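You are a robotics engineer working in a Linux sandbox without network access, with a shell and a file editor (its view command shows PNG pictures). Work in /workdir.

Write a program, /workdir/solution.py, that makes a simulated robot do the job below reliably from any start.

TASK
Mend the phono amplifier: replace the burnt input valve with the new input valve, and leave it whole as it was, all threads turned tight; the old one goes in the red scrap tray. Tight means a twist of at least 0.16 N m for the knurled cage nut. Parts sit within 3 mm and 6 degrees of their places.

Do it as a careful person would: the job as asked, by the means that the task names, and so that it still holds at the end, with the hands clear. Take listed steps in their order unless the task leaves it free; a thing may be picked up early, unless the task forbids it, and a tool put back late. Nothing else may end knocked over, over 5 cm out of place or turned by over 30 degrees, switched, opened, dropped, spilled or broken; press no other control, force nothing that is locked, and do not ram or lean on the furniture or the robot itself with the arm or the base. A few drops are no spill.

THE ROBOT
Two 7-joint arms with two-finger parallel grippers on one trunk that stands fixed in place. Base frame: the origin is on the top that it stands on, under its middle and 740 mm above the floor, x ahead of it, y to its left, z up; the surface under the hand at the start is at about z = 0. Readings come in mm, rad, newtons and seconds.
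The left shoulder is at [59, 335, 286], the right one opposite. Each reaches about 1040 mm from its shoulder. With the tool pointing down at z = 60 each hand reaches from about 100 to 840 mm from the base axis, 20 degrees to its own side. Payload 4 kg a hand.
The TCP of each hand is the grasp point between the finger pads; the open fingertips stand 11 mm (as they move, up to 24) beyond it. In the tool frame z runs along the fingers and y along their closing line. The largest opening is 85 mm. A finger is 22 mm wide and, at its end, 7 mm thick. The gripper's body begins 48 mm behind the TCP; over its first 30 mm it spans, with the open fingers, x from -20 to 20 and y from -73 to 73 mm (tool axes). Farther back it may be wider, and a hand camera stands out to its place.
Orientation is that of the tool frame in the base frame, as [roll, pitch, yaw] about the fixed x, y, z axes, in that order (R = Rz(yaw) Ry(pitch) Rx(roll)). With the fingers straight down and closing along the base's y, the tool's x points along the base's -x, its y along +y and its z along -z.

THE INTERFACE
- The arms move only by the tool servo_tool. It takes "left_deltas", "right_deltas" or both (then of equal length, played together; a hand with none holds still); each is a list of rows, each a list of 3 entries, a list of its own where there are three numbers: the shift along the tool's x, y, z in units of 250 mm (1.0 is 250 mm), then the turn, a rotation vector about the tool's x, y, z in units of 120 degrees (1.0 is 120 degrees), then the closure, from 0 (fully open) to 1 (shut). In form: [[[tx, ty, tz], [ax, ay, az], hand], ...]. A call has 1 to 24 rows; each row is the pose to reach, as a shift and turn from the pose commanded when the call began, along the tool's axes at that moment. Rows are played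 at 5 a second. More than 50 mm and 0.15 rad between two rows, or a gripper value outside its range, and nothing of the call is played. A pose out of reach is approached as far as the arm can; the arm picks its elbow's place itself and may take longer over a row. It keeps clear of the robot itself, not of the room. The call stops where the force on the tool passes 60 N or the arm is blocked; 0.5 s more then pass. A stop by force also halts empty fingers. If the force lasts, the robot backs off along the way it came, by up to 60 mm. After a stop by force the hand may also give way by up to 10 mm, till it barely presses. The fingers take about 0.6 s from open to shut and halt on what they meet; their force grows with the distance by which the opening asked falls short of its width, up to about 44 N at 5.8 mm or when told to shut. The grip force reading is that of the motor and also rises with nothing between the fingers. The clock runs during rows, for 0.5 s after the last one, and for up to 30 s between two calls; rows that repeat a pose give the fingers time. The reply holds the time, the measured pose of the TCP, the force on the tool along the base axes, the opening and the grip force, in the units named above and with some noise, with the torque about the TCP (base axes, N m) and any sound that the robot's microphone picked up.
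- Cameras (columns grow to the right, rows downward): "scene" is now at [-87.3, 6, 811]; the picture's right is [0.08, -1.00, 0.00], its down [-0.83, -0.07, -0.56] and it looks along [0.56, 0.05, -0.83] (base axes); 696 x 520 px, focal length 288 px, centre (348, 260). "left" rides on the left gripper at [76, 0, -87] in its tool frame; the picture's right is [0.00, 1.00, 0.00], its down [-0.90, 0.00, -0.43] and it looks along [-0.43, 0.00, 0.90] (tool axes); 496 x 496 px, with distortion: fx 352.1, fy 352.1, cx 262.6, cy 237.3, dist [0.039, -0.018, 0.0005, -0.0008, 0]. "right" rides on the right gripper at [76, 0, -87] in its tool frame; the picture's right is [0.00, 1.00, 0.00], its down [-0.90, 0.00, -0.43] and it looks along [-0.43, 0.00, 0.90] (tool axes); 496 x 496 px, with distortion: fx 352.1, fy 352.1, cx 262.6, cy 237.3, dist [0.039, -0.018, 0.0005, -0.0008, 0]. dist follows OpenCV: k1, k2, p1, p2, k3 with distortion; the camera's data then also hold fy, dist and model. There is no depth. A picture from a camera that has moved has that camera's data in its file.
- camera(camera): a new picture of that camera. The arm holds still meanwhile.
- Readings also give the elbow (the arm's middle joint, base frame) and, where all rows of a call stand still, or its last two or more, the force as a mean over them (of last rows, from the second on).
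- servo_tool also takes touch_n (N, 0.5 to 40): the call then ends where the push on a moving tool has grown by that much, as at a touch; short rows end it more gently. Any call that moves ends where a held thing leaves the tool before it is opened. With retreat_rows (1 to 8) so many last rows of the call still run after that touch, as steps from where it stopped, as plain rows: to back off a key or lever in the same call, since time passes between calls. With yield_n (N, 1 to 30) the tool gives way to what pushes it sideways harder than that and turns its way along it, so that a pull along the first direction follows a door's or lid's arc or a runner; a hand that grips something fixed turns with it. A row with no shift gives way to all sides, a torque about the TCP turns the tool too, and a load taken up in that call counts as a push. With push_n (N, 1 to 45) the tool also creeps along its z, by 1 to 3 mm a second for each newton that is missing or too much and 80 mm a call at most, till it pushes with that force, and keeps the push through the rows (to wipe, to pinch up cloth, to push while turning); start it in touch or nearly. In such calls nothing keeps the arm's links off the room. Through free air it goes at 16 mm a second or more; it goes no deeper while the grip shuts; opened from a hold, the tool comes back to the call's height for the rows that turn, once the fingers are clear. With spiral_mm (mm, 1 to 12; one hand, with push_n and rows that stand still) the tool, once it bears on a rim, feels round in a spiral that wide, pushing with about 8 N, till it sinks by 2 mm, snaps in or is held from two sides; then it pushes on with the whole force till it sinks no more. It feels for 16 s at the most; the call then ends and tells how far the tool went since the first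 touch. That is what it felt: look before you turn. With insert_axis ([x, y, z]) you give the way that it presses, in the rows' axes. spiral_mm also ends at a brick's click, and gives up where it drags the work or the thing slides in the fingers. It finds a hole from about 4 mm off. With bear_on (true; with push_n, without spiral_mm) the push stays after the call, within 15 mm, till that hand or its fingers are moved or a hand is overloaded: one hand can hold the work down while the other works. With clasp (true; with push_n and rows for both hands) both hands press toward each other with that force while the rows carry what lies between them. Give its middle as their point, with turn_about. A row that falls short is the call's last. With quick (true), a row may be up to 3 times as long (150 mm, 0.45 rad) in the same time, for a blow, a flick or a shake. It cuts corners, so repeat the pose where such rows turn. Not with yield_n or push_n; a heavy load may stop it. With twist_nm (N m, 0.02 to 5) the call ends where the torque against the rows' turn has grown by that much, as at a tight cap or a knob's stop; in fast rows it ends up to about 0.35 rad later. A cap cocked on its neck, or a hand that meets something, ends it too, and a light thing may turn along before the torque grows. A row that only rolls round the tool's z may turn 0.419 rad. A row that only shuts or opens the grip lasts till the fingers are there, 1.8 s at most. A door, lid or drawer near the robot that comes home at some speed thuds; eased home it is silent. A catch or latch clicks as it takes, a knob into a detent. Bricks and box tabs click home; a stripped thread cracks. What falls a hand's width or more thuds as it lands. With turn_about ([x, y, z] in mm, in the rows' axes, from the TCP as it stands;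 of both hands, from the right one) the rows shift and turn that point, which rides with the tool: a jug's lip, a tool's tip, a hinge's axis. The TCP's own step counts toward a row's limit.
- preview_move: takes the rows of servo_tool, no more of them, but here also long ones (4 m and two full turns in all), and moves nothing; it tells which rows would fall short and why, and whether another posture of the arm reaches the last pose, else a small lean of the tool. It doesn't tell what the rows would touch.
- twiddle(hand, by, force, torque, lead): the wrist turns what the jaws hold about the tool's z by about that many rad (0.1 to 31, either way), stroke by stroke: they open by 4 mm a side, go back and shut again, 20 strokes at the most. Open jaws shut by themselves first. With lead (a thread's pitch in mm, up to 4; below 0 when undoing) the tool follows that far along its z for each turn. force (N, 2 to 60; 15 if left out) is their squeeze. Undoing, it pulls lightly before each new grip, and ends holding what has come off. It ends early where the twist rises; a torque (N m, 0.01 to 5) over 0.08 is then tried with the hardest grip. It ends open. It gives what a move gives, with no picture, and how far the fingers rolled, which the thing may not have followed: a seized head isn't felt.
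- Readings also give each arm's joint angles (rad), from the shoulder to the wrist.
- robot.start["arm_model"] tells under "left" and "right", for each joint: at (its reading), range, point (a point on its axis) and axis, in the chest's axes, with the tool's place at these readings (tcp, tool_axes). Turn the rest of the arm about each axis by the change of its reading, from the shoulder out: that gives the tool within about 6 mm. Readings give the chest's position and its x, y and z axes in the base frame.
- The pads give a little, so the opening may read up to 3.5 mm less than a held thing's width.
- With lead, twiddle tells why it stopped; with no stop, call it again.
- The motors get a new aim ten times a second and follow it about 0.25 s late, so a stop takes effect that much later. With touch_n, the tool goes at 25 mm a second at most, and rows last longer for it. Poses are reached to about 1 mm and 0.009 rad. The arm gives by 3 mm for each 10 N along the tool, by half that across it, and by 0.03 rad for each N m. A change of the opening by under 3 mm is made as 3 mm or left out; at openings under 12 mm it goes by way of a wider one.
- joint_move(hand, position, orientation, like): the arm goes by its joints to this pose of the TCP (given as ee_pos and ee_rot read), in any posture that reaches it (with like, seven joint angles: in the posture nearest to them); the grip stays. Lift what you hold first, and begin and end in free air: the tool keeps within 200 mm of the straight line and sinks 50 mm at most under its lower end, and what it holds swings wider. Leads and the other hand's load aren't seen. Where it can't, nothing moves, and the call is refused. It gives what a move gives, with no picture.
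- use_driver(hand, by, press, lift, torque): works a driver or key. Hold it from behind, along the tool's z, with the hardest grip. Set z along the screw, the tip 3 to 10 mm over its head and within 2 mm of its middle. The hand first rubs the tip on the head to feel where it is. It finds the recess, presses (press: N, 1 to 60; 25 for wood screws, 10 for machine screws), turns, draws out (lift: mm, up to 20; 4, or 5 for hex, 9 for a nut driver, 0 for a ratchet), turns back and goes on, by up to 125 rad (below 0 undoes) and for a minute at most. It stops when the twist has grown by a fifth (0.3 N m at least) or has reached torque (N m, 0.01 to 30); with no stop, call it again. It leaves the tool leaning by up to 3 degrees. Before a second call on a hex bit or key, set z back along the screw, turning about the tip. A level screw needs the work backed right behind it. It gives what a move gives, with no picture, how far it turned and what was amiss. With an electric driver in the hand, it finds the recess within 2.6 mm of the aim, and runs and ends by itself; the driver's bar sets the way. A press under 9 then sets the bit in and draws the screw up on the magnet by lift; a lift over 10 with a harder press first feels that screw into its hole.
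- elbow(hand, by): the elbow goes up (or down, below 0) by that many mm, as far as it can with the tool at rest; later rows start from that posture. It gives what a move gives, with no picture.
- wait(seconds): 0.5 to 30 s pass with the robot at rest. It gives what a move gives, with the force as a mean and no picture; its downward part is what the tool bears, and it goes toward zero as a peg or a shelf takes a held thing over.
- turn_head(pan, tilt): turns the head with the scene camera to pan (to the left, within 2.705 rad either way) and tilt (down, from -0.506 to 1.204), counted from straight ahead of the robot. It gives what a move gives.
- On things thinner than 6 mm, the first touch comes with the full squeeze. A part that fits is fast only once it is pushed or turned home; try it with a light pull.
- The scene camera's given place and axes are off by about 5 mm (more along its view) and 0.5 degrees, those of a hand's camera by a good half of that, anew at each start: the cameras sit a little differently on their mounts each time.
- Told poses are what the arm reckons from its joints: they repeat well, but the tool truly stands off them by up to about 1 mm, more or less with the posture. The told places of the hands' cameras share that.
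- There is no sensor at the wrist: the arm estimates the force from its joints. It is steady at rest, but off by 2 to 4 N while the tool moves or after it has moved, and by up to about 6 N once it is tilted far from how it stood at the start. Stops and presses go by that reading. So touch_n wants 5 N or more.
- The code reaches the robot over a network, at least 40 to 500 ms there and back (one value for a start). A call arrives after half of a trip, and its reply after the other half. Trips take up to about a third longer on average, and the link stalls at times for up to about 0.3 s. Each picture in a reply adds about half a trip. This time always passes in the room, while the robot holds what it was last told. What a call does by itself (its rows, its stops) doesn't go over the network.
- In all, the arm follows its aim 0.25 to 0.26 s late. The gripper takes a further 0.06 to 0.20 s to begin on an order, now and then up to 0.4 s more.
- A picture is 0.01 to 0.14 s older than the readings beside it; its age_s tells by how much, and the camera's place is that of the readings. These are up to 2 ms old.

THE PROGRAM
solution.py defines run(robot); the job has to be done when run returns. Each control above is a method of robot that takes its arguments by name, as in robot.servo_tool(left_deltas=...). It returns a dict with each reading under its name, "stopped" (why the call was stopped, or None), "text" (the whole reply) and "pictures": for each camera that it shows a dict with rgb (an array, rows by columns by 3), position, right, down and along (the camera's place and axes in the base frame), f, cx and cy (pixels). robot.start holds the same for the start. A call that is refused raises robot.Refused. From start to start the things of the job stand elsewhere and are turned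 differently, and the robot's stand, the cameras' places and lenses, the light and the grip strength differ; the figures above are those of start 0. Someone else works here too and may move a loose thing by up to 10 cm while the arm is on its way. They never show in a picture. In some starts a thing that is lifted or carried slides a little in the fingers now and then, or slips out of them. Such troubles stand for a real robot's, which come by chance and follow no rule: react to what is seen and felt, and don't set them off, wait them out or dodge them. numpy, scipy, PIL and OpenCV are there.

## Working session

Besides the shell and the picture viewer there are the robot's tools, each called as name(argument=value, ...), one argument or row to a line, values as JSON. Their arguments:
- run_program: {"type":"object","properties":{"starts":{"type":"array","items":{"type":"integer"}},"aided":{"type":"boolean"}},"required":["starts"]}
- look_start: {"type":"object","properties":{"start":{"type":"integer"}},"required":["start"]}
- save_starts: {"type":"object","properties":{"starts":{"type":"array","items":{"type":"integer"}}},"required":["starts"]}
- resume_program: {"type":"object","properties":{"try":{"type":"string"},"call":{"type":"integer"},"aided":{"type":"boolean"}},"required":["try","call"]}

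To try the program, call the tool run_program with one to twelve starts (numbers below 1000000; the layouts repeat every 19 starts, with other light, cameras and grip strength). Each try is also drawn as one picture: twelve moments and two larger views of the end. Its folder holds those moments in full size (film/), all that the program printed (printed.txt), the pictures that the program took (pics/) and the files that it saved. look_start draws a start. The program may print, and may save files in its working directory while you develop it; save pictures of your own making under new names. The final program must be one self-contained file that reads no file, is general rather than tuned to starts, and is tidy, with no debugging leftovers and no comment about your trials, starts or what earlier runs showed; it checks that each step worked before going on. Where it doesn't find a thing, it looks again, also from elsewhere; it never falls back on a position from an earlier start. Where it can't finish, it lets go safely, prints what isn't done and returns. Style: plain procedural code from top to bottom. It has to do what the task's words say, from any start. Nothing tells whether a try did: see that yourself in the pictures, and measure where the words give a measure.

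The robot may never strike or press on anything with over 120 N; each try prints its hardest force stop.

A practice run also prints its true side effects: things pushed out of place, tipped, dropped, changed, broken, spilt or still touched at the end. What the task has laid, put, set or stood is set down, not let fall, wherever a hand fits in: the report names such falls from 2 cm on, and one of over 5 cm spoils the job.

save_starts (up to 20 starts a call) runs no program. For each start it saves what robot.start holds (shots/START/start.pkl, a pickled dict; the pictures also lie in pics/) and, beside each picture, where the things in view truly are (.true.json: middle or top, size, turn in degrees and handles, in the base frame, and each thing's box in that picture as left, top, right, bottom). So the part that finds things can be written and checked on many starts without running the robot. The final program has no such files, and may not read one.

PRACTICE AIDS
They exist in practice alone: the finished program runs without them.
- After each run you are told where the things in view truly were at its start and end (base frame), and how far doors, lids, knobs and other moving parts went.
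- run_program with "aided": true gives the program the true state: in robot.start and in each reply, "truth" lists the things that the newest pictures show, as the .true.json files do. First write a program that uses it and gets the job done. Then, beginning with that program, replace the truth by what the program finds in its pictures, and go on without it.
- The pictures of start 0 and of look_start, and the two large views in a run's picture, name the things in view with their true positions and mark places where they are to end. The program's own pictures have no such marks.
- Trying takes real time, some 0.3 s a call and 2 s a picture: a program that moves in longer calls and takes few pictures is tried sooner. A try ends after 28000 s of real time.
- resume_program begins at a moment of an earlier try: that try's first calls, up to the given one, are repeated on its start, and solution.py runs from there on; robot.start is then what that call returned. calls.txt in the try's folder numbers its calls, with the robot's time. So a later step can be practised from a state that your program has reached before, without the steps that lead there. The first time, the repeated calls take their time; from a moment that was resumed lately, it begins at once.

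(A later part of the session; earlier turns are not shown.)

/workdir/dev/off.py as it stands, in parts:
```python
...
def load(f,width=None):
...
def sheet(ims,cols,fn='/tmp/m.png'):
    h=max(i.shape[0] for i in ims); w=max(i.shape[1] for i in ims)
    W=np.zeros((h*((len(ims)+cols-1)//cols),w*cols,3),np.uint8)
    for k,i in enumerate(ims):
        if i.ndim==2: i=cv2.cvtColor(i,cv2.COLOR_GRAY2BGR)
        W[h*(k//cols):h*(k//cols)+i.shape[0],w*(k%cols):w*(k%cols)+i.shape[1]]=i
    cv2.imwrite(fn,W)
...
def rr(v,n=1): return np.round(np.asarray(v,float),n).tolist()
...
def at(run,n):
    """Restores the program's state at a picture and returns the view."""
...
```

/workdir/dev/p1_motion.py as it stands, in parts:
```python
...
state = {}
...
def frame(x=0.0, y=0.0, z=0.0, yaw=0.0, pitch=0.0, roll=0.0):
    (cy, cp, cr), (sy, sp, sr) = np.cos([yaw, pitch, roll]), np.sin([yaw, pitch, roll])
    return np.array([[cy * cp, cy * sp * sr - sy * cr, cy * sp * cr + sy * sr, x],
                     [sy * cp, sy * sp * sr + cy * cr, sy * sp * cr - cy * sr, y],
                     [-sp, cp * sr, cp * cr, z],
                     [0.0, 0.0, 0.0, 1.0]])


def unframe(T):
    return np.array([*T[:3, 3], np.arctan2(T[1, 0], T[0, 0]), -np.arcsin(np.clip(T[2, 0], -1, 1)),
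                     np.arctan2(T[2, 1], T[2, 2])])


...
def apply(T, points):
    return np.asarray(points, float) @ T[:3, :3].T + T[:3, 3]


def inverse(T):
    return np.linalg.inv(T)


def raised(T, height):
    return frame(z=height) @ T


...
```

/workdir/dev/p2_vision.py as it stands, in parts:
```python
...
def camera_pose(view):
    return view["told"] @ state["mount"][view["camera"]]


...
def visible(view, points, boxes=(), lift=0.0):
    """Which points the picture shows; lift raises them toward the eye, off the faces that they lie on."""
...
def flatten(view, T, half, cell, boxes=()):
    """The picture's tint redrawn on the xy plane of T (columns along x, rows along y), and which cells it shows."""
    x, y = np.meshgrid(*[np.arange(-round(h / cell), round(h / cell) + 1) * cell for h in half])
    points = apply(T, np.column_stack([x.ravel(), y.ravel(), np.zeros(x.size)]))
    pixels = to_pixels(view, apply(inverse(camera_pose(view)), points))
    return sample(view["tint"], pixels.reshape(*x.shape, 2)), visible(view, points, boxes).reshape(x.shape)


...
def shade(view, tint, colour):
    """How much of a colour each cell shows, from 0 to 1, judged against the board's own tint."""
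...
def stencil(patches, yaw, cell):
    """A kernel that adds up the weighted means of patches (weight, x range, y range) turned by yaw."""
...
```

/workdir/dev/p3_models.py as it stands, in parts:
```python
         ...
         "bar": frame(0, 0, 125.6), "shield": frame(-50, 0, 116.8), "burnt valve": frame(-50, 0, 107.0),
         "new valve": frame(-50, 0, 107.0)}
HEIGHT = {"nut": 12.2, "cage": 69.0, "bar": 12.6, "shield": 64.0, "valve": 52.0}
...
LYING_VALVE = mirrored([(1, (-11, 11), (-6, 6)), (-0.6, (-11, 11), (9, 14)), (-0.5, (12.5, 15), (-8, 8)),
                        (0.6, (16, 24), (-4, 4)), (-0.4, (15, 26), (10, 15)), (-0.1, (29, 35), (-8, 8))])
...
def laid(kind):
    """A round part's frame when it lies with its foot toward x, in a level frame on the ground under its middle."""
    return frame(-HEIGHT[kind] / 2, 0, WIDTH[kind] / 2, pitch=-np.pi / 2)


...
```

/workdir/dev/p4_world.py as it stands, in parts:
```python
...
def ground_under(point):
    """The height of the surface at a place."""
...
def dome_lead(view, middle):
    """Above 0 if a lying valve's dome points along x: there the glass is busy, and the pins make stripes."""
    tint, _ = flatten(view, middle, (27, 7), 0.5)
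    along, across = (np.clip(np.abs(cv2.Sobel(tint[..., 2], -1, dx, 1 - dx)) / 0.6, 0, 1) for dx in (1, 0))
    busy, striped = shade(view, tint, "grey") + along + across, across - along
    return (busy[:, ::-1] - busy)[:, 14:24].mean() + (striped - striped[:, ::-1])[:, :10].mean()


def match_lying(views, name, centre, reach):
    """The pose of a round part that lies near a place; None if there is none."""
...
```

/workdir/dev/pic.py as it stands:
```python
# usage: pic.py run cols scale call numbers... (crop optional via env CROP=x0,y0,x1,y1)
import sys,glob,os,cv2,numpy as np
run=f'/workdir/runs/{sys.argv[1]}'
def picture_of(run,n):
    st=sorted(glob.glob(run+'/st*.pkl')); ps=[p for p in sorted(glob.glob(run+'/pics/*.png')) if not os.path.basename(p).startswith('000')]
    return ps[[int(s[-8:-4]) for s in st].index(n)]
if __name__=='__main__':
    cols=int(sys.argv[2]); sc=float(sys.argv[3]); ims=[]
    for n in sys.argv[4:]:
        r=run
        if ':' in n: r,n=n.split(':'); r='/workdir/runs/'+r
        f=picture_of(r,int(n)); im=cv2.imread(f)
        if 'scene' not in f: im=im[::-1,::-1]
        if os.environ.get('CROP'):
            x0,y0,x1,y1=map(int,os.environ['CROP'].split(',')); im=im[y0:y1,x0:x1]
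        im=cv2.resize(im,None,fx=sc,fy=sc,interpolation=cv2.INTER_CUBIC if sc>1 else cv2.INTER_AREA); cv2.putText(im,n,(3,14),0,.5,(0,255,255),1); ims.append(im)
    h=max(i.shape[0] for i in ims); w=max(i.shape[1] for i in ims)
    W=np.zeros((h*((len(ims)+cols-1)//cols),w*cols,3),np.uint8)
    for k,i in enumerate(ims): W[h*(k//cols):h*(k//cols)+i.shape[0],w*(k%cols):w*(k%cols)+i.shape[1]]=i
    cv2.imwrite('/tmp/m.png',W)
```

View /tmp/m.png

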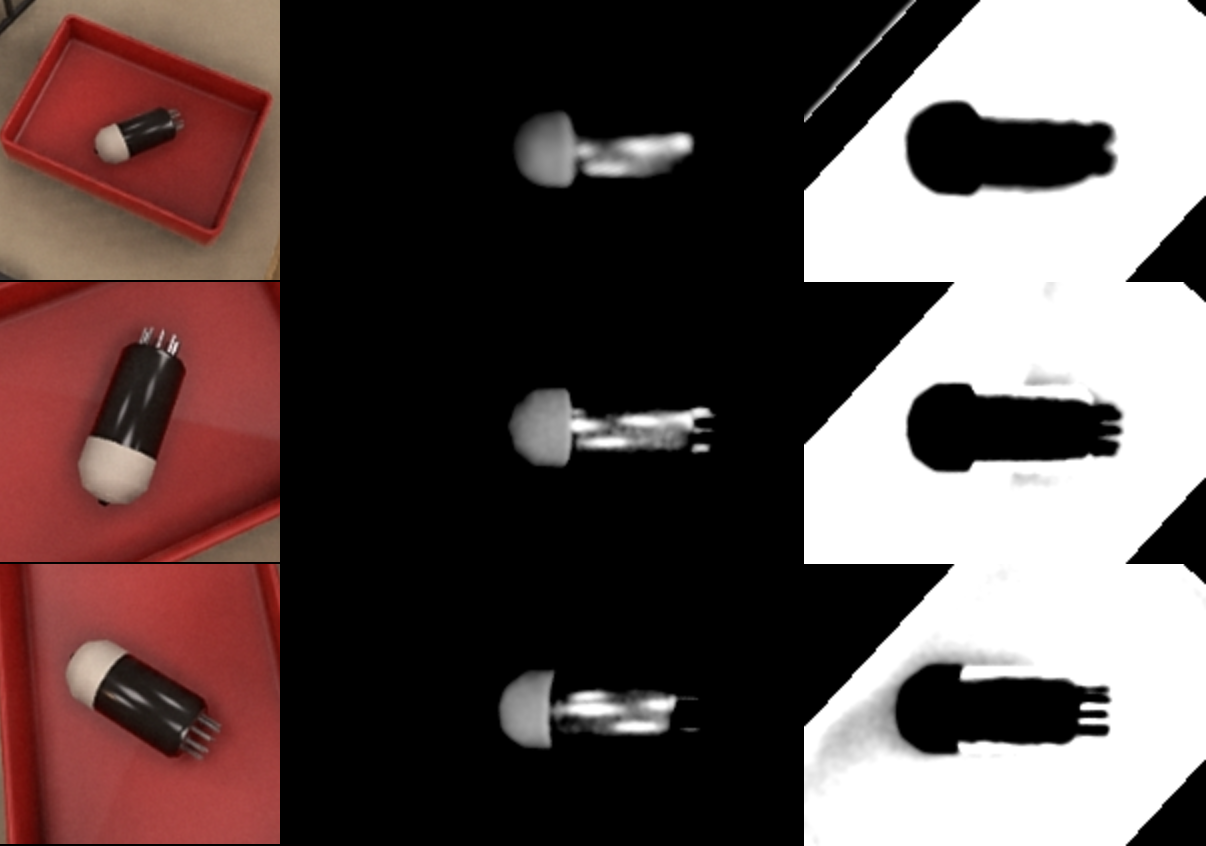

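```bash
cd /workdir/dev && CROP=90,90,400,400 python pic.py 018_start20 3 1.25 40 63 68 70 83 44
```

```text
(no output)
```

View /tmp/m.png

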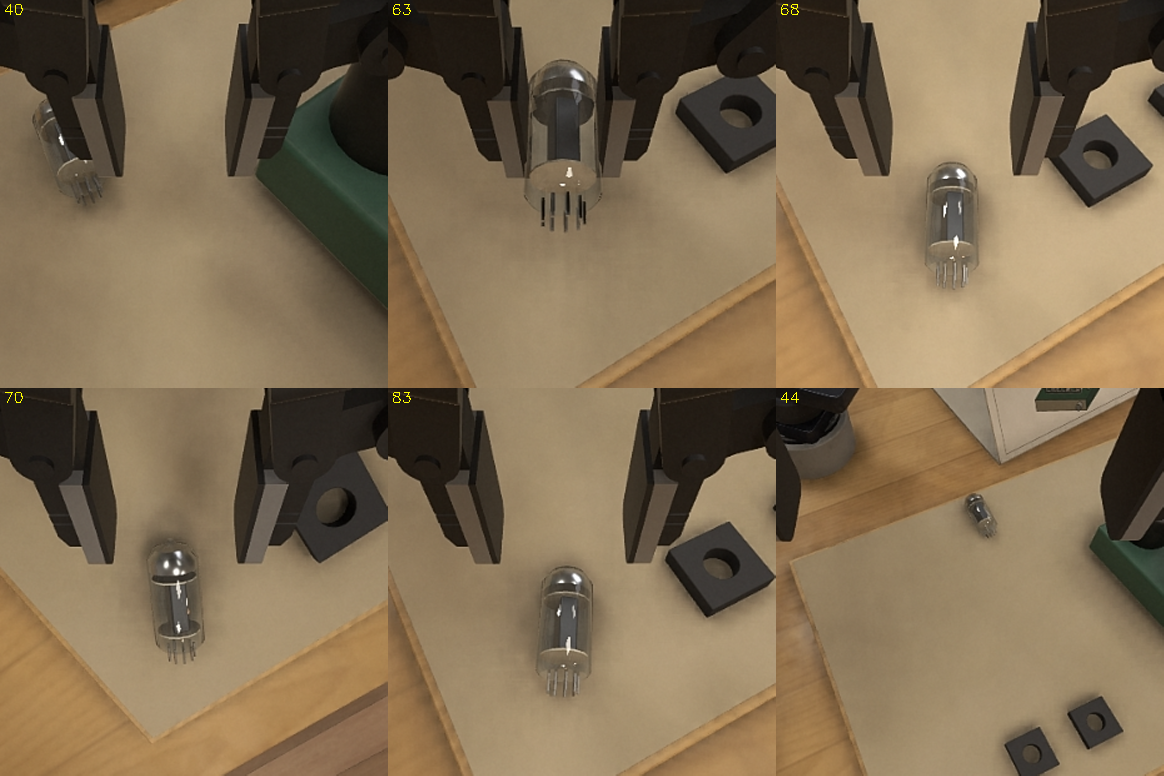

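```bash
cd /workdir/dev && cat > t30.py <<'EOF'
from off import *
import off
D=[]
for r in sorted(glob.glob('../runs/01[3-8]_*')):
    r=os.path.basename(r)
    for f in sorted(glob.glob(f'../runs/{r}/st*.pkl')):
        d=pickle.load(open(f,'rb'))
        if d['camera']=='scene' or 'poses' not in d or 'board tint' not in d or d['camera'] not in d['board tint'] or 'tray' not in d['poses']: continue
        t=[t for t in d['truth'] or [] if t['name']=='new input valve' and 'centre' in t]
        if not t or t[0]['centre'][2]>23 or d.get('held'): continue
        try: v=at(r,int(f[-8:-4]))
        except Exception as e: continue
        c=np.array(t[0]['centre']); eye=camera_pose(v)[:3,3]
        if np.linalg.norm(eye-c)>260: continue
        if not visible(v,c[None])[0]: continue
        D.append((r,int(f[-8:-4]),c,t[0]['yaw'],np.linalg.norm(eye-c),np.degrees(np.arccos((eye-c)[2]/np.linalg.norm(eye-c)))))
pickle.dump(D,open('/tmp/lying.pkl','wb')); print(len(D))
EOF
python t30.py; cat > t31.py <<'EOF'
from off import *
D=pickle.load(open('/tmp/lying.pkl','rb')); ims=[]; bad=0
for r,n,c,yaw,dist,ang in D:
    v=at(r,n); state['poses'].pop('new valve',None)
    T=frame(*c[:2],ground_under(c),np.radians(yaw)+np.pi/2); true=T@laid('valve')
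    p=match_lying([v],'new valve',c+[2,-2,0],10)
    e=None if p is None else inverse(T)@p@inverse(laid('valve'))
    ok=e is not None and abs(e[0,3])<3.5 and abs(e[1,3])<2.5 and abs(unframe(e)[3])<0.1
    if not ok:
        bad+=1; print(r,n,'d%.0f a%.0f'%(dist,ang),None if e is None else (rr(e[:2,3]),rr(np.degrees(unframe(e)[3]))))
        tint,_=flatten(v,raised(T,10.25),(40,18),0.25); g=shade(v,tint,'grey')
        im=np.vstack([np.dstack([np.clip(np.exp(tint[...,2])*400,0,255)]*3),np.dstack([g*255]*3)]).astype(np.uint8); cv2.putText(im,f'{r[-7:]} {n}',(3,14),0,.5,(0,0,255),1); ims.append(im)
print(bad,len(D)); sheet(ims[:16],4)
EOF
python t31.py
```

```text
286
013_start1 40 d185 a43 ([-5.1, 0.0], -3.5)
013_start1 42 d135 a51 ([-9.0, 0.2], -3.5)
013_start13 37 d192 a33 ([-5.9, 5.2], -175.5)
013_start2 40 d182 a18 ([4.6, -0.0], -0.0)
013_start4 38 d181 a24 ([5.1, 0.3], -0.5)
013_start4 40 d130 a33 ([6.2, 0.8], 1.0)
013_start4 59 d138 a8 None
014_start0 39 d168 a25 ([3.6, 0.1], 0.5)
014_start0 41 d120 a35 ([6.3, 0.4], 3.5)
014_start0 52 d169 a23 ([3.7, 0.5], 1.5)
014_start0 57 d177 a55 ([9.9, -0.0], 5.0)
014_start0 59 d123 a65 ([12.7, 1.4], 3.5)
014_start0 69 d171 a52 ([8.0, -0.5], 3.5)
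014_start0 71 d174 a55 ([8.3, -0.4], 5.0)
014_start0 73 d124 a65 ([11.1, 0.9], 8.5)
014_start0 93 d211 a13 ([3.6, 0.6], 3.0)
014_start0 98 d179 a56 ([8.3, -0.4], 3.5)
014_start0 100 d124 a65 ([10.7, 0.4], 6.5)
014_start0 110 d176 a60 ([9.1, -0.2], 8.0)
014_start0 112 d172 a55 ([8.4, 0.3], 8.5)
014_start0 114 d124 a65 ([12.0, 2.1], 8.5)
014_start0 124 d174 a54 ([8.5, 0.0], 8.0)
014_start0 126 d174 a55 ([8.7, 0.6], 8.5)
014_start0 128 d123 a65 ([11.9, 2.6], 8.5)
014_start0 138 d173 a52 ([8.0, -0.0], 6.5)
014_start0 140 d173 a55 ([8.7, 0.6], 7.0)
014_start0 142 d124 a65 ([12.0, 2.1], 8.5)
014_start0 163 d174 a52 ([9.5, -1.4], -0.0)
014_start0 165 d172 a55 ([9.2, -0.7], -0.0)
014_start0 167 d124 a65 None
014_start0 183 d177 a56 ([9.2, -0.4], 1.5)
014_start0 185 d124 a65 None
014_start0 201 d177 a56 ([9.2, -0.9], -0.0)
014_start0 203 d123 a64 None
014_start0 219 d178 a56 ([9.7, -0.7], 1.5)
014_start0 221 d123 a65 None
014_start1 39 d185 a42 ([-5.1, 0.5], -0.5)
014_start1 41 d135 a51 ([-8.2, 0.4], -3.5)
014_start1 51 d184 a41 ([-3.7, -0.5], -4.0)
014_start1 56 d182 a56 ([8.7, -0.2], -0.5)
014_start1 68 d171 a54 ([8.7, -0.2], -0.5)
014_start1 70 d123 a64 ([10.7, -0.7], -2.5)
014_start1 80 d173 a53 ([6.9, -0.7], -0.0)
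014_start1 82 d174 a55 ([7.8, -0.2], 1.5)
014_start1 84 d124 a64 ([14.6, 0.0], 1.5)
014_start1 96 d166 a53 ([10.8, -0.5], -0.0)
014_start1 98 d122 a63 ([13.4, -0.2], 1.5)
014_start1 108 d170 a53 ([8.3, -0.6], 2.5)
014_start1 110 d172 a54 ([8.7, -0.6], 2.5)
014_start1 112 d124 a65 ([12.0, 0.4], 2.5)
014_start1 122 d173 a54 ([8.2, -0.6], 2.5)
014_start1 124 d172 a54 ([8.2, -0.6], 4.0)
014_start1 126 d124 a64 ([12.0, 0.9], 2.5)
014_start1 141 d217 a15 ([-3.0, 0.9], 177.5)
014_start1 143 d219 a16 ([0.3, 0.7], 176.0)
014_start1 145 d177 a55 ([4.5, 0.4], -5.5)
014_start1 158 d182 a43 ([-5.4, 1.0], -179.0)
014_start1 170 d174 a55 ([4.5, 0.4], -5.5)
014_start13 40 d177 a55 ([9.1, -1.4], -1.0)
014_start13 42 d120 a64 ([-7.0, 1.0], 174.0)
014_start13 53 d172 a54 ([8.3, 0.0], -3.5)
014_start13 55 d169 a62 ([9.2, -0.4], -6.5)
014_start13 57 d119 a72 ([16.9, -2.5], 1.5)
014_start13 69 d163 a52 ([8.7, -0.2], -2.0)
014_start13 71 d121 a64 ([17.5, -0.5], -1.5)
014_start13 83 d163 a52 ([8.7, -0.2], -3.5)
014_start13 85 d121 a63 ([17.5, -1.0], -1.5)
014_start13 97 d164 a52 ([8.7, -0.2], -3.5)
014_start13 99 d121 a64 ([18.0, -0.5], -1.5)
014_start13 111 d162 a52 ([9.7, -0.4], -3.5)
014_start13 113 d121 a64 ([17.2, -1.0], -3.5)
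014_start13 126 d164 a52 ([8.7, -0.4], -3.5)
014_start13 128 d121 a63 ([17.2, -1.0], -1.5)
014_start2 39 d227 a64 ([12.1, -0.0], 5.5)
014_start2 57 d178 a64 ([12.7, -0.5], -1.5)
014_start2 59 d119 a73 ([2.6, -0.7], -178.0)
014_start2 75 d179 a56 ([-6.4, -1.3], -2.5)
014_start2 87 d181 a57 ([9.3, -1.4], -3.0)
014_start2 100 d169 a54 ([8.8, -1.9], -1.5)
014_start2 102 d120 a65 ([17.3, -1.5], 0.5)
014_start2 115 d163 a53 ([8.3, -1.5], -1.5)
014_start2 117 d120 a65 ([14.2, -1.8], -1.5)
014_start3 40 d178 a42 ([-5.0, -0.6], -1.5)
014_start3 42 d126 a50 ([-7.2, 0.0], -1.5)
014_start3 54 d175 a40 None
014_start3 74 d175 a56 ([8.6, 0.3], 5.5)
014_start3 76 d119 a66 ([-4.0, 2.1], -174.5)
014_start3 87 d169 a55 ([11.0, -1.2], -2.5)
014_start3 89 d166 a64 ([15.0, -0.3], 2.0)
014_start3 91 d112 a74 ([19.5, 2.2], 5.5)
014_start3 101 d161 a63 ([14.5, 0.5], 1.5)
014_start3 103 d162 a63 ([15.0, 0.5], 2.0)
014_start3 105 d112 a74 ([17.5, 2.0], 5.0)
014_start3 115 d162 a63 ([14.0, 0.0], 1.5)
014_start3 117 d162 a63 ([14.5, 0.5], 2.0)
014_start3 119 d113 a73 ([18.0, 2.0], 5.0)
014_start3 141 d162 a62 ([14.0, -0.2], 0.5)
014_start3 143 d163 a63 ([14.5, 0.3], 2.5)
014_start3 145 d113 a74 ([19.0, 2.2], 5.5)
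014_start3 155 d162 a63 ([14.0, 0.2], 1.0)
014_start3 157 d162 a63 ([14.5, 0.3], 3.0)
014_start3 159 d112 a74 None
014_start3 169 d162 a62 ([13.5, 0.7], 2.5)
014_start3 171 d163 a63 ([14.0, 0.7], 3.0)
014_start3 173 d113 a74 ([18.0, 2.8], 7.5)
014_start3 183 d163 a63 ([14.5, 0.8], 2.5)
014_start3 185 d162 a63 ([14.0, 1.2], 3.0)
014_start3 187 d113 a74 ([16.5, 2.7], 6.0)
014_start3 209 d161 a62 ([15.0, 0.5], 1.5)
014_start3 211 d161 a63 ([15.0, 1.0], 3.5)
014_start3 213 d112 a73 ([18.5, 2.0], 3.5)
014_start3 259 d129 a19 ([3.5, -0.6], -2.5)
014_start3 275 d177 a55 ([6.5, 0.4], 0.5)
014_start3 277 d124 a64 ([10.0, 0.8], 1.0)
014_start3 287 d173 a57 ([7.5, 0.4], 0.5)
014_start3 289 d171 a54 ([7.0, 0.4], 0.5)
014_start3 291 d123 a64 ([11.0, 0.8], 0.5)
014_start3 301 d173 a51 ([7.5, 1.0], 1.5)
014_start3 303 d172 a54 ([7.0, 1.0], 1.5)
014_start3 305 d122 a64 ([10.5, 1.5], 1.5)
014_start3 315 d172 a51 ([7.0, 0.5], 1.5)
014_start4 35 d224 a14 ([3.5, -0.1], -1.5)
014_start4 39 d184 a41 ([-4.2, 0.3], -0.5)
014_start4 41 d131 a50 ([-9.0, -0.5], 4.5)
014_start4 54 d182 a43 ([-4.6, -0.8], -1.5)
014_start4 57 d186 a55 ([8.0, -0.6], 1.5)
014_start4 70 d177 a54 ([7.8, -0.6], 1.5)
014_start4 72 d128 a63 ([11.4, -0.1], -0.0)
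014_start4 84 d177 a51 ([10.7, 1.3], 3.5)
014_start4 86 d174 a53 ([10.2, 1.6], 3.5)
014_start4 88 d125 a62 ([15.1, 2.2], 3.5)
014_start4 98 d177 a55 ([11.2, 0.5], 2.0)
014_start4 100 d174 a53 ([10.7, 0.8], 3.5)
014_start4 102 d125 a62 ([16.1, 1.4], 3.5)
014_start4 116 d170 a52 ([10.0, 0.6], 2.0)
014_start4 118 d126 a62 ([14.5, 1.8], 3.5)
014_start4 132 d171 a52 ([10.7, 0.8], 2.0)
014_start4 134 d126 a62 ([16.6, 1.5], 3.5)
014_start4 148 d170 a52 ([9.9, 0.8], 4.5)
014_start4 150 d126 a62 ([15.6, 1.4], 3.5)
014_start4 164 d170 a52 ([9.5, 1.1], 4.5)
014_start4 166 d127 a62 ([14.3, 1.5], 3.5)
015_start1 42 d137 a36 ([-6.8, -0.1], -2.0)
015_start13 40 d132 a36 ([-3.9, -0.8], 0.5)
015_start2 53 d182 a19 ([4.7, -0.1], 0.5)
015_start4 35 d222 a15 ([3.5, 0.4], -1.5)
015_start4 42 d134 a35 ([-4.2, 0.3], -0.5)
018_start20 40 d199 a36 None
018_start20 52 d221 a14 ([-2.3, -0.7], 179.5)
018_start20 54 d219 a14 ([0.0, 0.0], -179.0)
018_start20 56 d179 a25 ([1.4, -0.4], 179.5)
018_start20 58 d128 a35 ([3.3, -0.4], 178.0)
018_start20 68 d178 a24 ([1.0, -0.2], 174.5)
018_start20 70 d182 a21 ([8.7, 0.5], 2.5)
018_start20 83 d174 a22 ([0.5, -0.2], 174.5)
018_start20 96 d182 a21 ([8.7, 0.3], 2.5)
018_start20 109 d174 a22 ([1.0, 0.3], 176.0)
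018_start20 122 d183 a20 ([9.2, 0.3], 2.5)
018_start21 42 d132 a34 ([-5.1, 0.4], 0.5)
018_start21 54 d185 a20 ([4.5, 0.6], -1.0)
018_start22 43 d133 a35 ([-4.0, 1.1], -3.0)
018_start22 55 d186 a20 ([4.1, -0.1], -1.5)
018_start24 35 d217 a15 ([1.1, -2.7], 1.5)
018_start24 37 d216 a14 ([3.5, -2.5], 2.0)
018_start24 39 d175 a26 ([-2.0, -2.6], 1.5)
018_start24 41 d125 a35 ([-4.6, -2.5], 1.5)
018_start25 39 d172 a25 ([4.4, -1.0], -0.5)
018_start25 41 d124 a34 ([7.1, -0.5], 2.5)
018_start25 52 d173 a22 ([4.7, -0.0], -0.0)
018_start27 36 d215 a14 ([-2.4, -1.3], 179.5)
018_start27 39 d216 a15 ([2.1, -1.3], 179.5)
018_start27 41 d174 a25 ([3.0, -1.3], 179.5)
018_start27 43 d123 a35 ([5.6, -2.1], 179.5)
018_start27 55 d173 a25 ([2.6, 0.7], 177.5)
018_start27 57 d179 a20 ([-2.8, 1.0], 177.5)
018_start27 59 d131 a8 ([-1.4, 0.9], 179.0)
018_start28 39 d176 a25 ([4.0, -0.9], -1.5)
018_start28 41 d127 a34 ([5.1, -0.3], 1.5)
018_start28 52 d177 a23 ([4.4, 0.2], -3.5)
018_start28 59 d132 a36 ([-5.4, -1.0], 1.0)
018_start29 43 d129 a35 ([-5.0, -0.6], 2.5)
018_start34 33 d234 a11 ([-4.5, -0.6], 179.0)
018_start34 36 d236 a13 ([-1.1, -0.8], -179.0)
018_start34 41 d178 a11 ([-0.1, -0.9], 179.5)
018_start34 43 d134 a20 ([1.6, -1.0], 179.5)
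018_start34 54 d181 a8 ([0.7, -0.2], 179.0)
018_start34 56 d183 a19 ([-2.8, -0.5], -178.0)
018_start34 58 d135 a7 ([-1.4, 0.0], -179.5)
188 286
```

View /tmp/m.png

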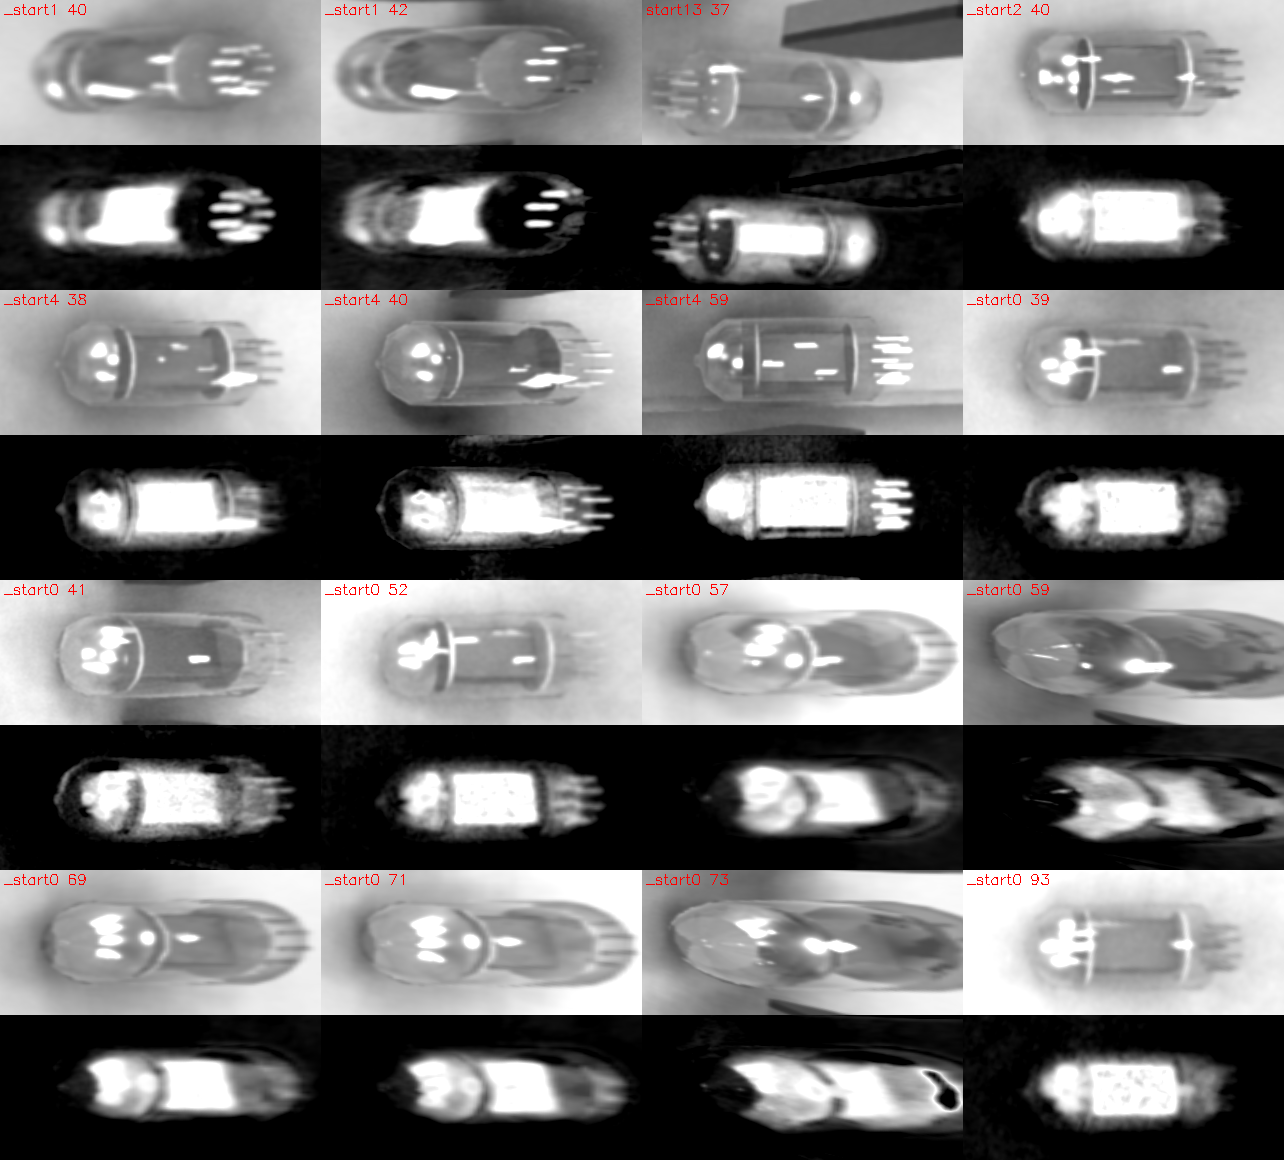

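```bash
cd /workdir/dev && cat > t32.py <<'EOF'
from off import *
D=pickle.load(open('/tmp/lying.pkl','rb')); ims=[]
want=[('018_start20',70),('018_start20',68),('018_start20',58),('018_start21',54),('018_start22',55),('018_start27',57),('013_start4',59),('018_start34',56),('014_start1',141),('014_start1',143),('018_start34',33),('018_start27',59)]
for r,n,c,yaw,dist,ang in D:
    if (r,n) not in want: continue
    v=at(r,n); state['poses'].pop('new valve',None)
    T=frame(*c[:2],ground_under(c),np.radians(yaw)+np.pi/2)
    tint,_=flatten(v,raised(T,10.25),(40,18),0.25); g=shade(v,tint,'grey')
    im=np.vstack([np.dstack([np.clip(np.exp(tint[...,2])*400,0,255)]*3),np.dstack([g*255]*3)]).astype(np.uint8); cv2.putText(im,f'{r[-7:]} {n} {rr(apply(inverse(T),camera_pose(v)[:3,3]),0)}',(3,14),0,.45,(0,0,255),1); ims.append(im)
sheet(ims[:16],4)
EOF
python t32.py
```

```text
(no output)
```

View /tmp/m.png

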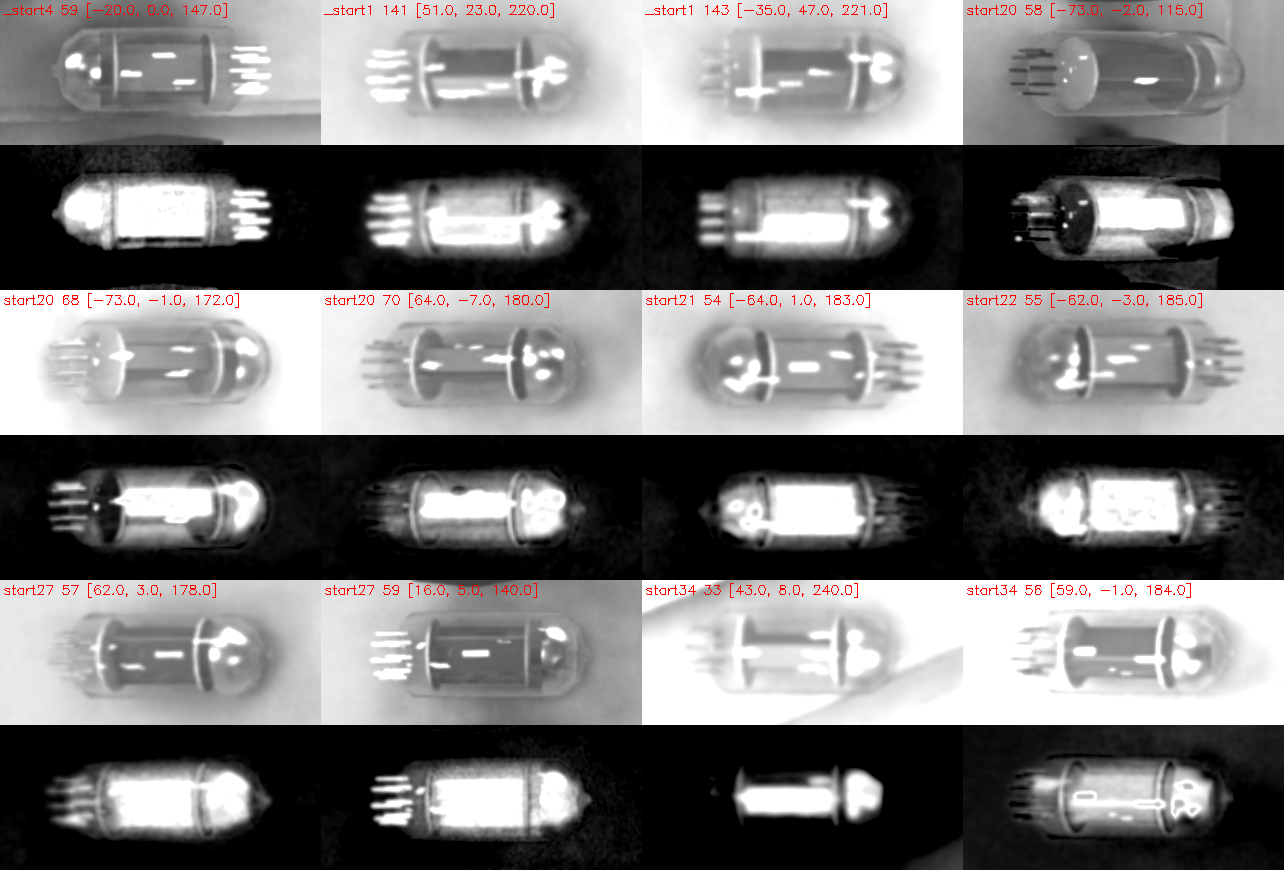

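```bash
cd /workdir/dev && cat > t33.py <<'EOF'
from off import *
D=pickle.load(open('/tmp/lying.pkl','rb')); E=[]; grp={}
for r,n,c,yaw,dist,ang in D:
    if ang>44: continue
    v=at(r,n); T=frame(*c[:2],ground_under(c),np.radians(yaw)+np.pi/2); M=raised(T,10.25)
    if not visible(v,apply(M,[[-26,0,0],[26,0,0],[0,10,0],[0,-10,0]])).all(): continue
    tint,sh=flatten(v,M,(56,24),0.5); e=apply(inverse(M),camera_pose(v)[:3,3])
    lead=dome_lead(v,M@frame(-7*e[0]/e[2])); key=(r,tuple(c),yaw); grp.setdefault(key,[]).append(lead)
    E.append(dict(r=r,n=n,key=key,g=shade(v,tint,'grey')*sh,L=tint[...,2],e=e,lead=lead,ground=T[2,3]))
for d in E:
    if np.mean(grp[d['key']])>0: d['g']=d['g'][::-1,::-1].copy(); d['L']=d['L'][::-1,::-1].copy(); d['e']=d['e']*[-1,-1,1]; d['lead']*=-1
pickle.dump(E,open('/tmp/ly2.pkl','wb')); print(len(E), np.round(np.sort([d['lead'] for d in E])[-12:],2))
EOF
python t33.py; cat > t34.py <<'EOF'
from off import *
E=pickle.load(open('/tmp/ly2.pkl','rb'))
def both(P): return [(w/2,x,sorted(s*np.array(y))) for w,x,y in P for s in(-1,1)]
def test(P,verbose=False):
    K=stencil(P,0,0.5); R=[]
    for d in E:
        o=[]
        for k in (K,K[::-1,::-1].copy()):
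            s=cv2.filter2D(d['g'].astype(np.float32),-1,k,borderType=cv2.BORDER_CONSTANT); i,j=np.unravel_index(s.argmax(),s.shape); o.append((s.max(),(j-112)/2,(i-48)/2))
        R.append([*o[0],o[1][0],d['e'][0]/d['e'][2],d['e'][1]/d['e'][2],d['lead']])
    R=np.array(R); a=np.polyfit(R[:,4],R[:,1],1); res=R[:,1]-np.polyval(a,R[:,4])
    print('fit',rr(a),'res sd %.2f max %.1f'%(res.std(),abs(res).max()),'y sd %.2f'%R[:,2].std(),'score',rr(np.percentile(R[:,0],[0,5,50]),2),'dirmargin',rr(np.percentile(R[:,0]-R[:,3],[0,5,25,50]),2),'comb',rr(np.percentile(R[:,0]-R[:,3]-R[:,6],[0,5,25,50]),2))
    if verbose:
        for k in np.argsort(-abs(res))[:6]: print(E[k]['r'],E[k]['n'],rr(R[k],2),rr(res[k]))
test(LYING_VALVE)
test(both([(1,(-23,10),(-5,5)),(-0.5,(-34,-27),(-8,8)),(-0.2,(13,17),(-5,5)),(-0.3,(-24,26),(11,15))]),1)
test(both([(0.6,(-11,11),(-5,5)),(0.4,(-23,-15),(-5,5)),(-0.35,(-34,-27),(-8,8)),(-0.25,(13,17),(-6,6)),(-0.4,(-24,26),(11,15))]),1)
test(both([(0.7,(-11,11),(-5,5)),(0.5,(-23,-15),(-5,5)),(-0.3,(-32,-26),(-8,8)),(-0.3,(13,17),(-6,6)),(-0.2,(-14,-12),(-7,7)),(-0.4,(-24,26),(10,15))]),1)
EOF
python t34.py
```

```text
163 [-0.62 -0.57 -0.57 -0.56 -0.55 -0.53 -0.52 -0.49 -0.47 -0.41 -0.39 -0.37]
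fit [-5.9, 0.9] res sd 1.93 max 12.1 y sd 0.88 score [0.8, 0.87, 1.03] dirmargin [0.0, 0.0, 0.0, 0.0] comb [0.37, 0.56, 1.0, 1.26]
fit [-5.9, 1.2] res sd 1.39 max 5.0 y sd 1.03 score [0.63, 0.7, 0.8] dirmargin [-0.02, 0.01, 0.06, 0.08] comb [0.43, 0.64, 1.07, 1.35]
018_start25 37 [0.76, 7.0, -1.5, 0.77, -0.14, -0.24, -1.09] 5.0
018_start25 34 [0.76, 6.5, -1.5, 0.74, -0.18, 0.18, -1.1] 4.3
018_start29 33 [0.81, 5.5, -1.0, 0.78, -0.17, 0.23, -0.94] 3.3
015_start1 54 [0.81, 0.0, -0.5, 0.7, -0.36, -0.0, -1.15] -3.3
015_start1 42 [0.79, -6.0, 1.0, 0.76, 0.71, -0.12, -1.26] -3.0
018_start28 74 [0.82, 0.5, -1.0, 0.69, -0.36, 0.03, -1.15] -2.8
fit [-5.7, 1.3] res sd 3.73 max 43.8 y sd 1.83 score [0.6, 0.68, 0.79] dirmargin [-0.05, -0.01, 0.02, 0.05] comb [0.41, 0.6, 1.03, 1.31]
018_start29 43 [0.6, 41.0, -19.5, 0.58, 0.71, 0.06, -0.89] 43.8
018_start25 37 [0.74, 8.0, -0.5, 0.75, -0.14, -0.24, -1.09] 5.9
018_start25 34 [0.73, 8.0, -1.5, 0.73, -0.18, 0.18, -1.1] 5.7
014_start0 35 [0.75, 7.5, -0.5, 0.75, -0.13, 0.22, -1.01] 5.5
018_start29 33 [0.77, 6.5, -1.0, 0.78, -0.17, 0.23, -0.94] 4.3
015_start1 42 [0.77, -6.5, 1.0, 0.77, 0.71, -0.12, -1.26] -3.7
fit [-5.9, 1.2] res sd 3.71 max 44.4 y sd 1.83 score [0.61, 0.7, 0.82] dirmargin [-0.07, 0.01, 0.05, 0.08] comb [0.38, 0.61, 1.05, 1.35]
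018_start29 43 [0.61, 41.5, -19.5, 0.57, 0.71, 0.06, -0.89] 44.4
018_start25 37 [0.69, 8.5, -0.5, 0.69, -0.14, -0.24, -1.09] 6.5
015_start1 42 [0.79, -7.0, 1.0, 0.75, 0.71, -0.12, -1.26] -4.1
018_start29 33 [0.72, 6.0, -1.0, 0.76, -0.17, 0.23, -0.94] 3.8
018_start27 43 [0.75, -6.0, 2.0, 0.7, 0.71, -0.04, -0.72] -3.1
018_start28 59 [0.66, -6.0, -0.5, 0.62, 0.74, 0.01, -0.62] -2.9
```

```bash
cd /workdir/dev && sed -i '/^test(/d' t34.py && cat >> t34.py <<'EOF'
A=both([(1,(-23,10),(-5,5)),(-0.5,(-34,-27),(-8,8)),(-0.2,(13,17),(-5,5)),(-0.3,(-24,26),(11,15))])
test([(w*.5,x,y) for w,x,y in LYING_VALVE]+[(w*.5,x,y) for w,x,y in A],1)
test(both([(1,(-23,11),(-5,5)),(0.1,(17,25),(-4,4)),(-0.4,(-32,-26),(-7,7)),(-0.25,(13,16),(-7,7)),(-0.45,(-24,26),(10,15))]),1)
test(both([(0.7,(-11,11),(-5,5)),(0.4,(-24,-15),(-4,4)),(0.1,(17,25),(-4,4)),(-0.2,(-33,-27),(-7,7)),(-0.25,(12.5,15),(-8,8)),(-0.15,(-15,-12.5),(-8,8)),(-0.6,(-24,26),(10,15))]),1)
test(both([(0.7,(-11,11),(-5,5)),(0.45,(-24,-15),(-4,4)),(0.15,(17,25),(-4,4)),(-0.35,(-33,-27),(-7,7)),(-0.25,(12.5,15),(-8,8)),(-0.15,(-15,-12.5),(-8,8)),(-0.55,(-24,26),(10,15))]),1)
EOF
python t34.py
```

```text
fit [-6.4, 1.2] res sd 1.02 max 3.1 y sd 0.91 score [0.7, 0.79, 0.92] dirmargin [0.0, 0.03, 0.06, 0.09] comb [0.4, 0.61, 1.06, 1.34]
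015_start1 42 [0.86, -6.5, 0.0, 0.73, 0.71, -0.12, -1.26] -3.1
018_start28 74 [0.94, 1.0, -1.0, 0.85, -0.36, 0.03, -1.15] -2.5
014_start3 54 [0.81, -2.0, 0.0, 0.76, 0.85, 0.01, -0.96] 2.3
014_start1 158 [0.85, 5.0, -1.0, 0.79, -0.93, 0.09, -0.95] -2.2
015_start1 56 [0.89, 0.0, -1.5, 0.8, -0.15, -0.04, -1.14] -2.1
018_start34 33 [0.79, 4.5, 0.5, 0.77, -0.19, -0.04, -1.3] 2.1
fit [-6.1, 0.5] res sd 1.16 max 3.2 y sd 0.97 score [0.62, 0.71, 0.81] dirmargin [0.0, 0.01, 0.05, 0.08] comb [0.42, 0.63, 1.05, 1.33]
014_start4 54 [0.8, -8.5, 0.0, 0.79, 0.95, 0.03, -1.67] -3.2
015_start1 42 [0.78, -7.0, 0.5, 0.75, 0.71, -0.12, -1.26] -3.2
015_start1 56 [0.79, -1.5, -0.5, 0.71, -0.15, -0.04, -1.14] -3.0
018_start34 33 [0.75, 4.5, 0.5, 0.74, -0.19, -0.04, -1.3] 2.8
018_start28 74 [0.84, 0.0, -1.0, 0.71, -0.36, 0.03, -1.15] -2.8
015_start1 54 [0.8, 0.0, -0.5, 0.7, -0.36, -0.0, -1.15] -2.7
fit [-6.7, 1.3] res sd 1.00 max 3.0 y sd 0.95 score [0.59, 0.73, 0.84] dirmargin [-0.03, 0.02, 0.07, 0.1] comb [0.4, 0.63, 1.08, 1.35]
015_start1 42 [0.77, -6.5, 0.5, 0.69, 0.71, -0.12, -1.26] -3.0
014_start3 54 [0.68, -1.5, -0.5, 0.67, 0.85, 0.01, -0.96] 2.9
015_start1 56 [0.82, 0.0, -0.5, 0.76, -0.15, -0.04, -1.14] -2.3
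018_start24 53 [0.88, 1.5, -1.0, 0.82, -0.37, -0.0, -1.03] -2.3
018_start24 55 [0.83, 0.0, -1.5, 0.75, -0.15, -0.03, -1.11] -2.3
018_start28 74 [0.85, 1.5, -0.5, 0.75, -0.36, 0.03, -1.15] -2.2
fit [-6.6, 1.3] res sd 1.00 max 3.1 y sd 0.99 score [0.62, 0.77, 0.9] dirmargin [-0.01, 0.04, 0.09, 0.12] comb [0.39, 0.68, 1.09, 1.37]
015_start1 42 [0.8, -6.5, 0.5, 0.72, 0.71, -0.12, -1.26] -3.1
014_start3 54 [0.73, -1.5, -0.5, 0.71, 0.85, 0.01, -0.96] 2.8
015_start1 56 [0.87, 0.0, -0.5, 0.74, -0.15, -0.04, -1.14] -2.2
018_start24 55 [0.87, 0.0, -1.5, 0.76, -0.15, -0.03, -1.11] -2.2
018_start24 53 [0.93, 1.5, -1.0, 0.83, -0.37, -0.0, -1.03] -2.2
018_start28 74 [0.91, 1.5, -1.0, 0.78, -0.36, 0.03, -1.15] -2.2
```

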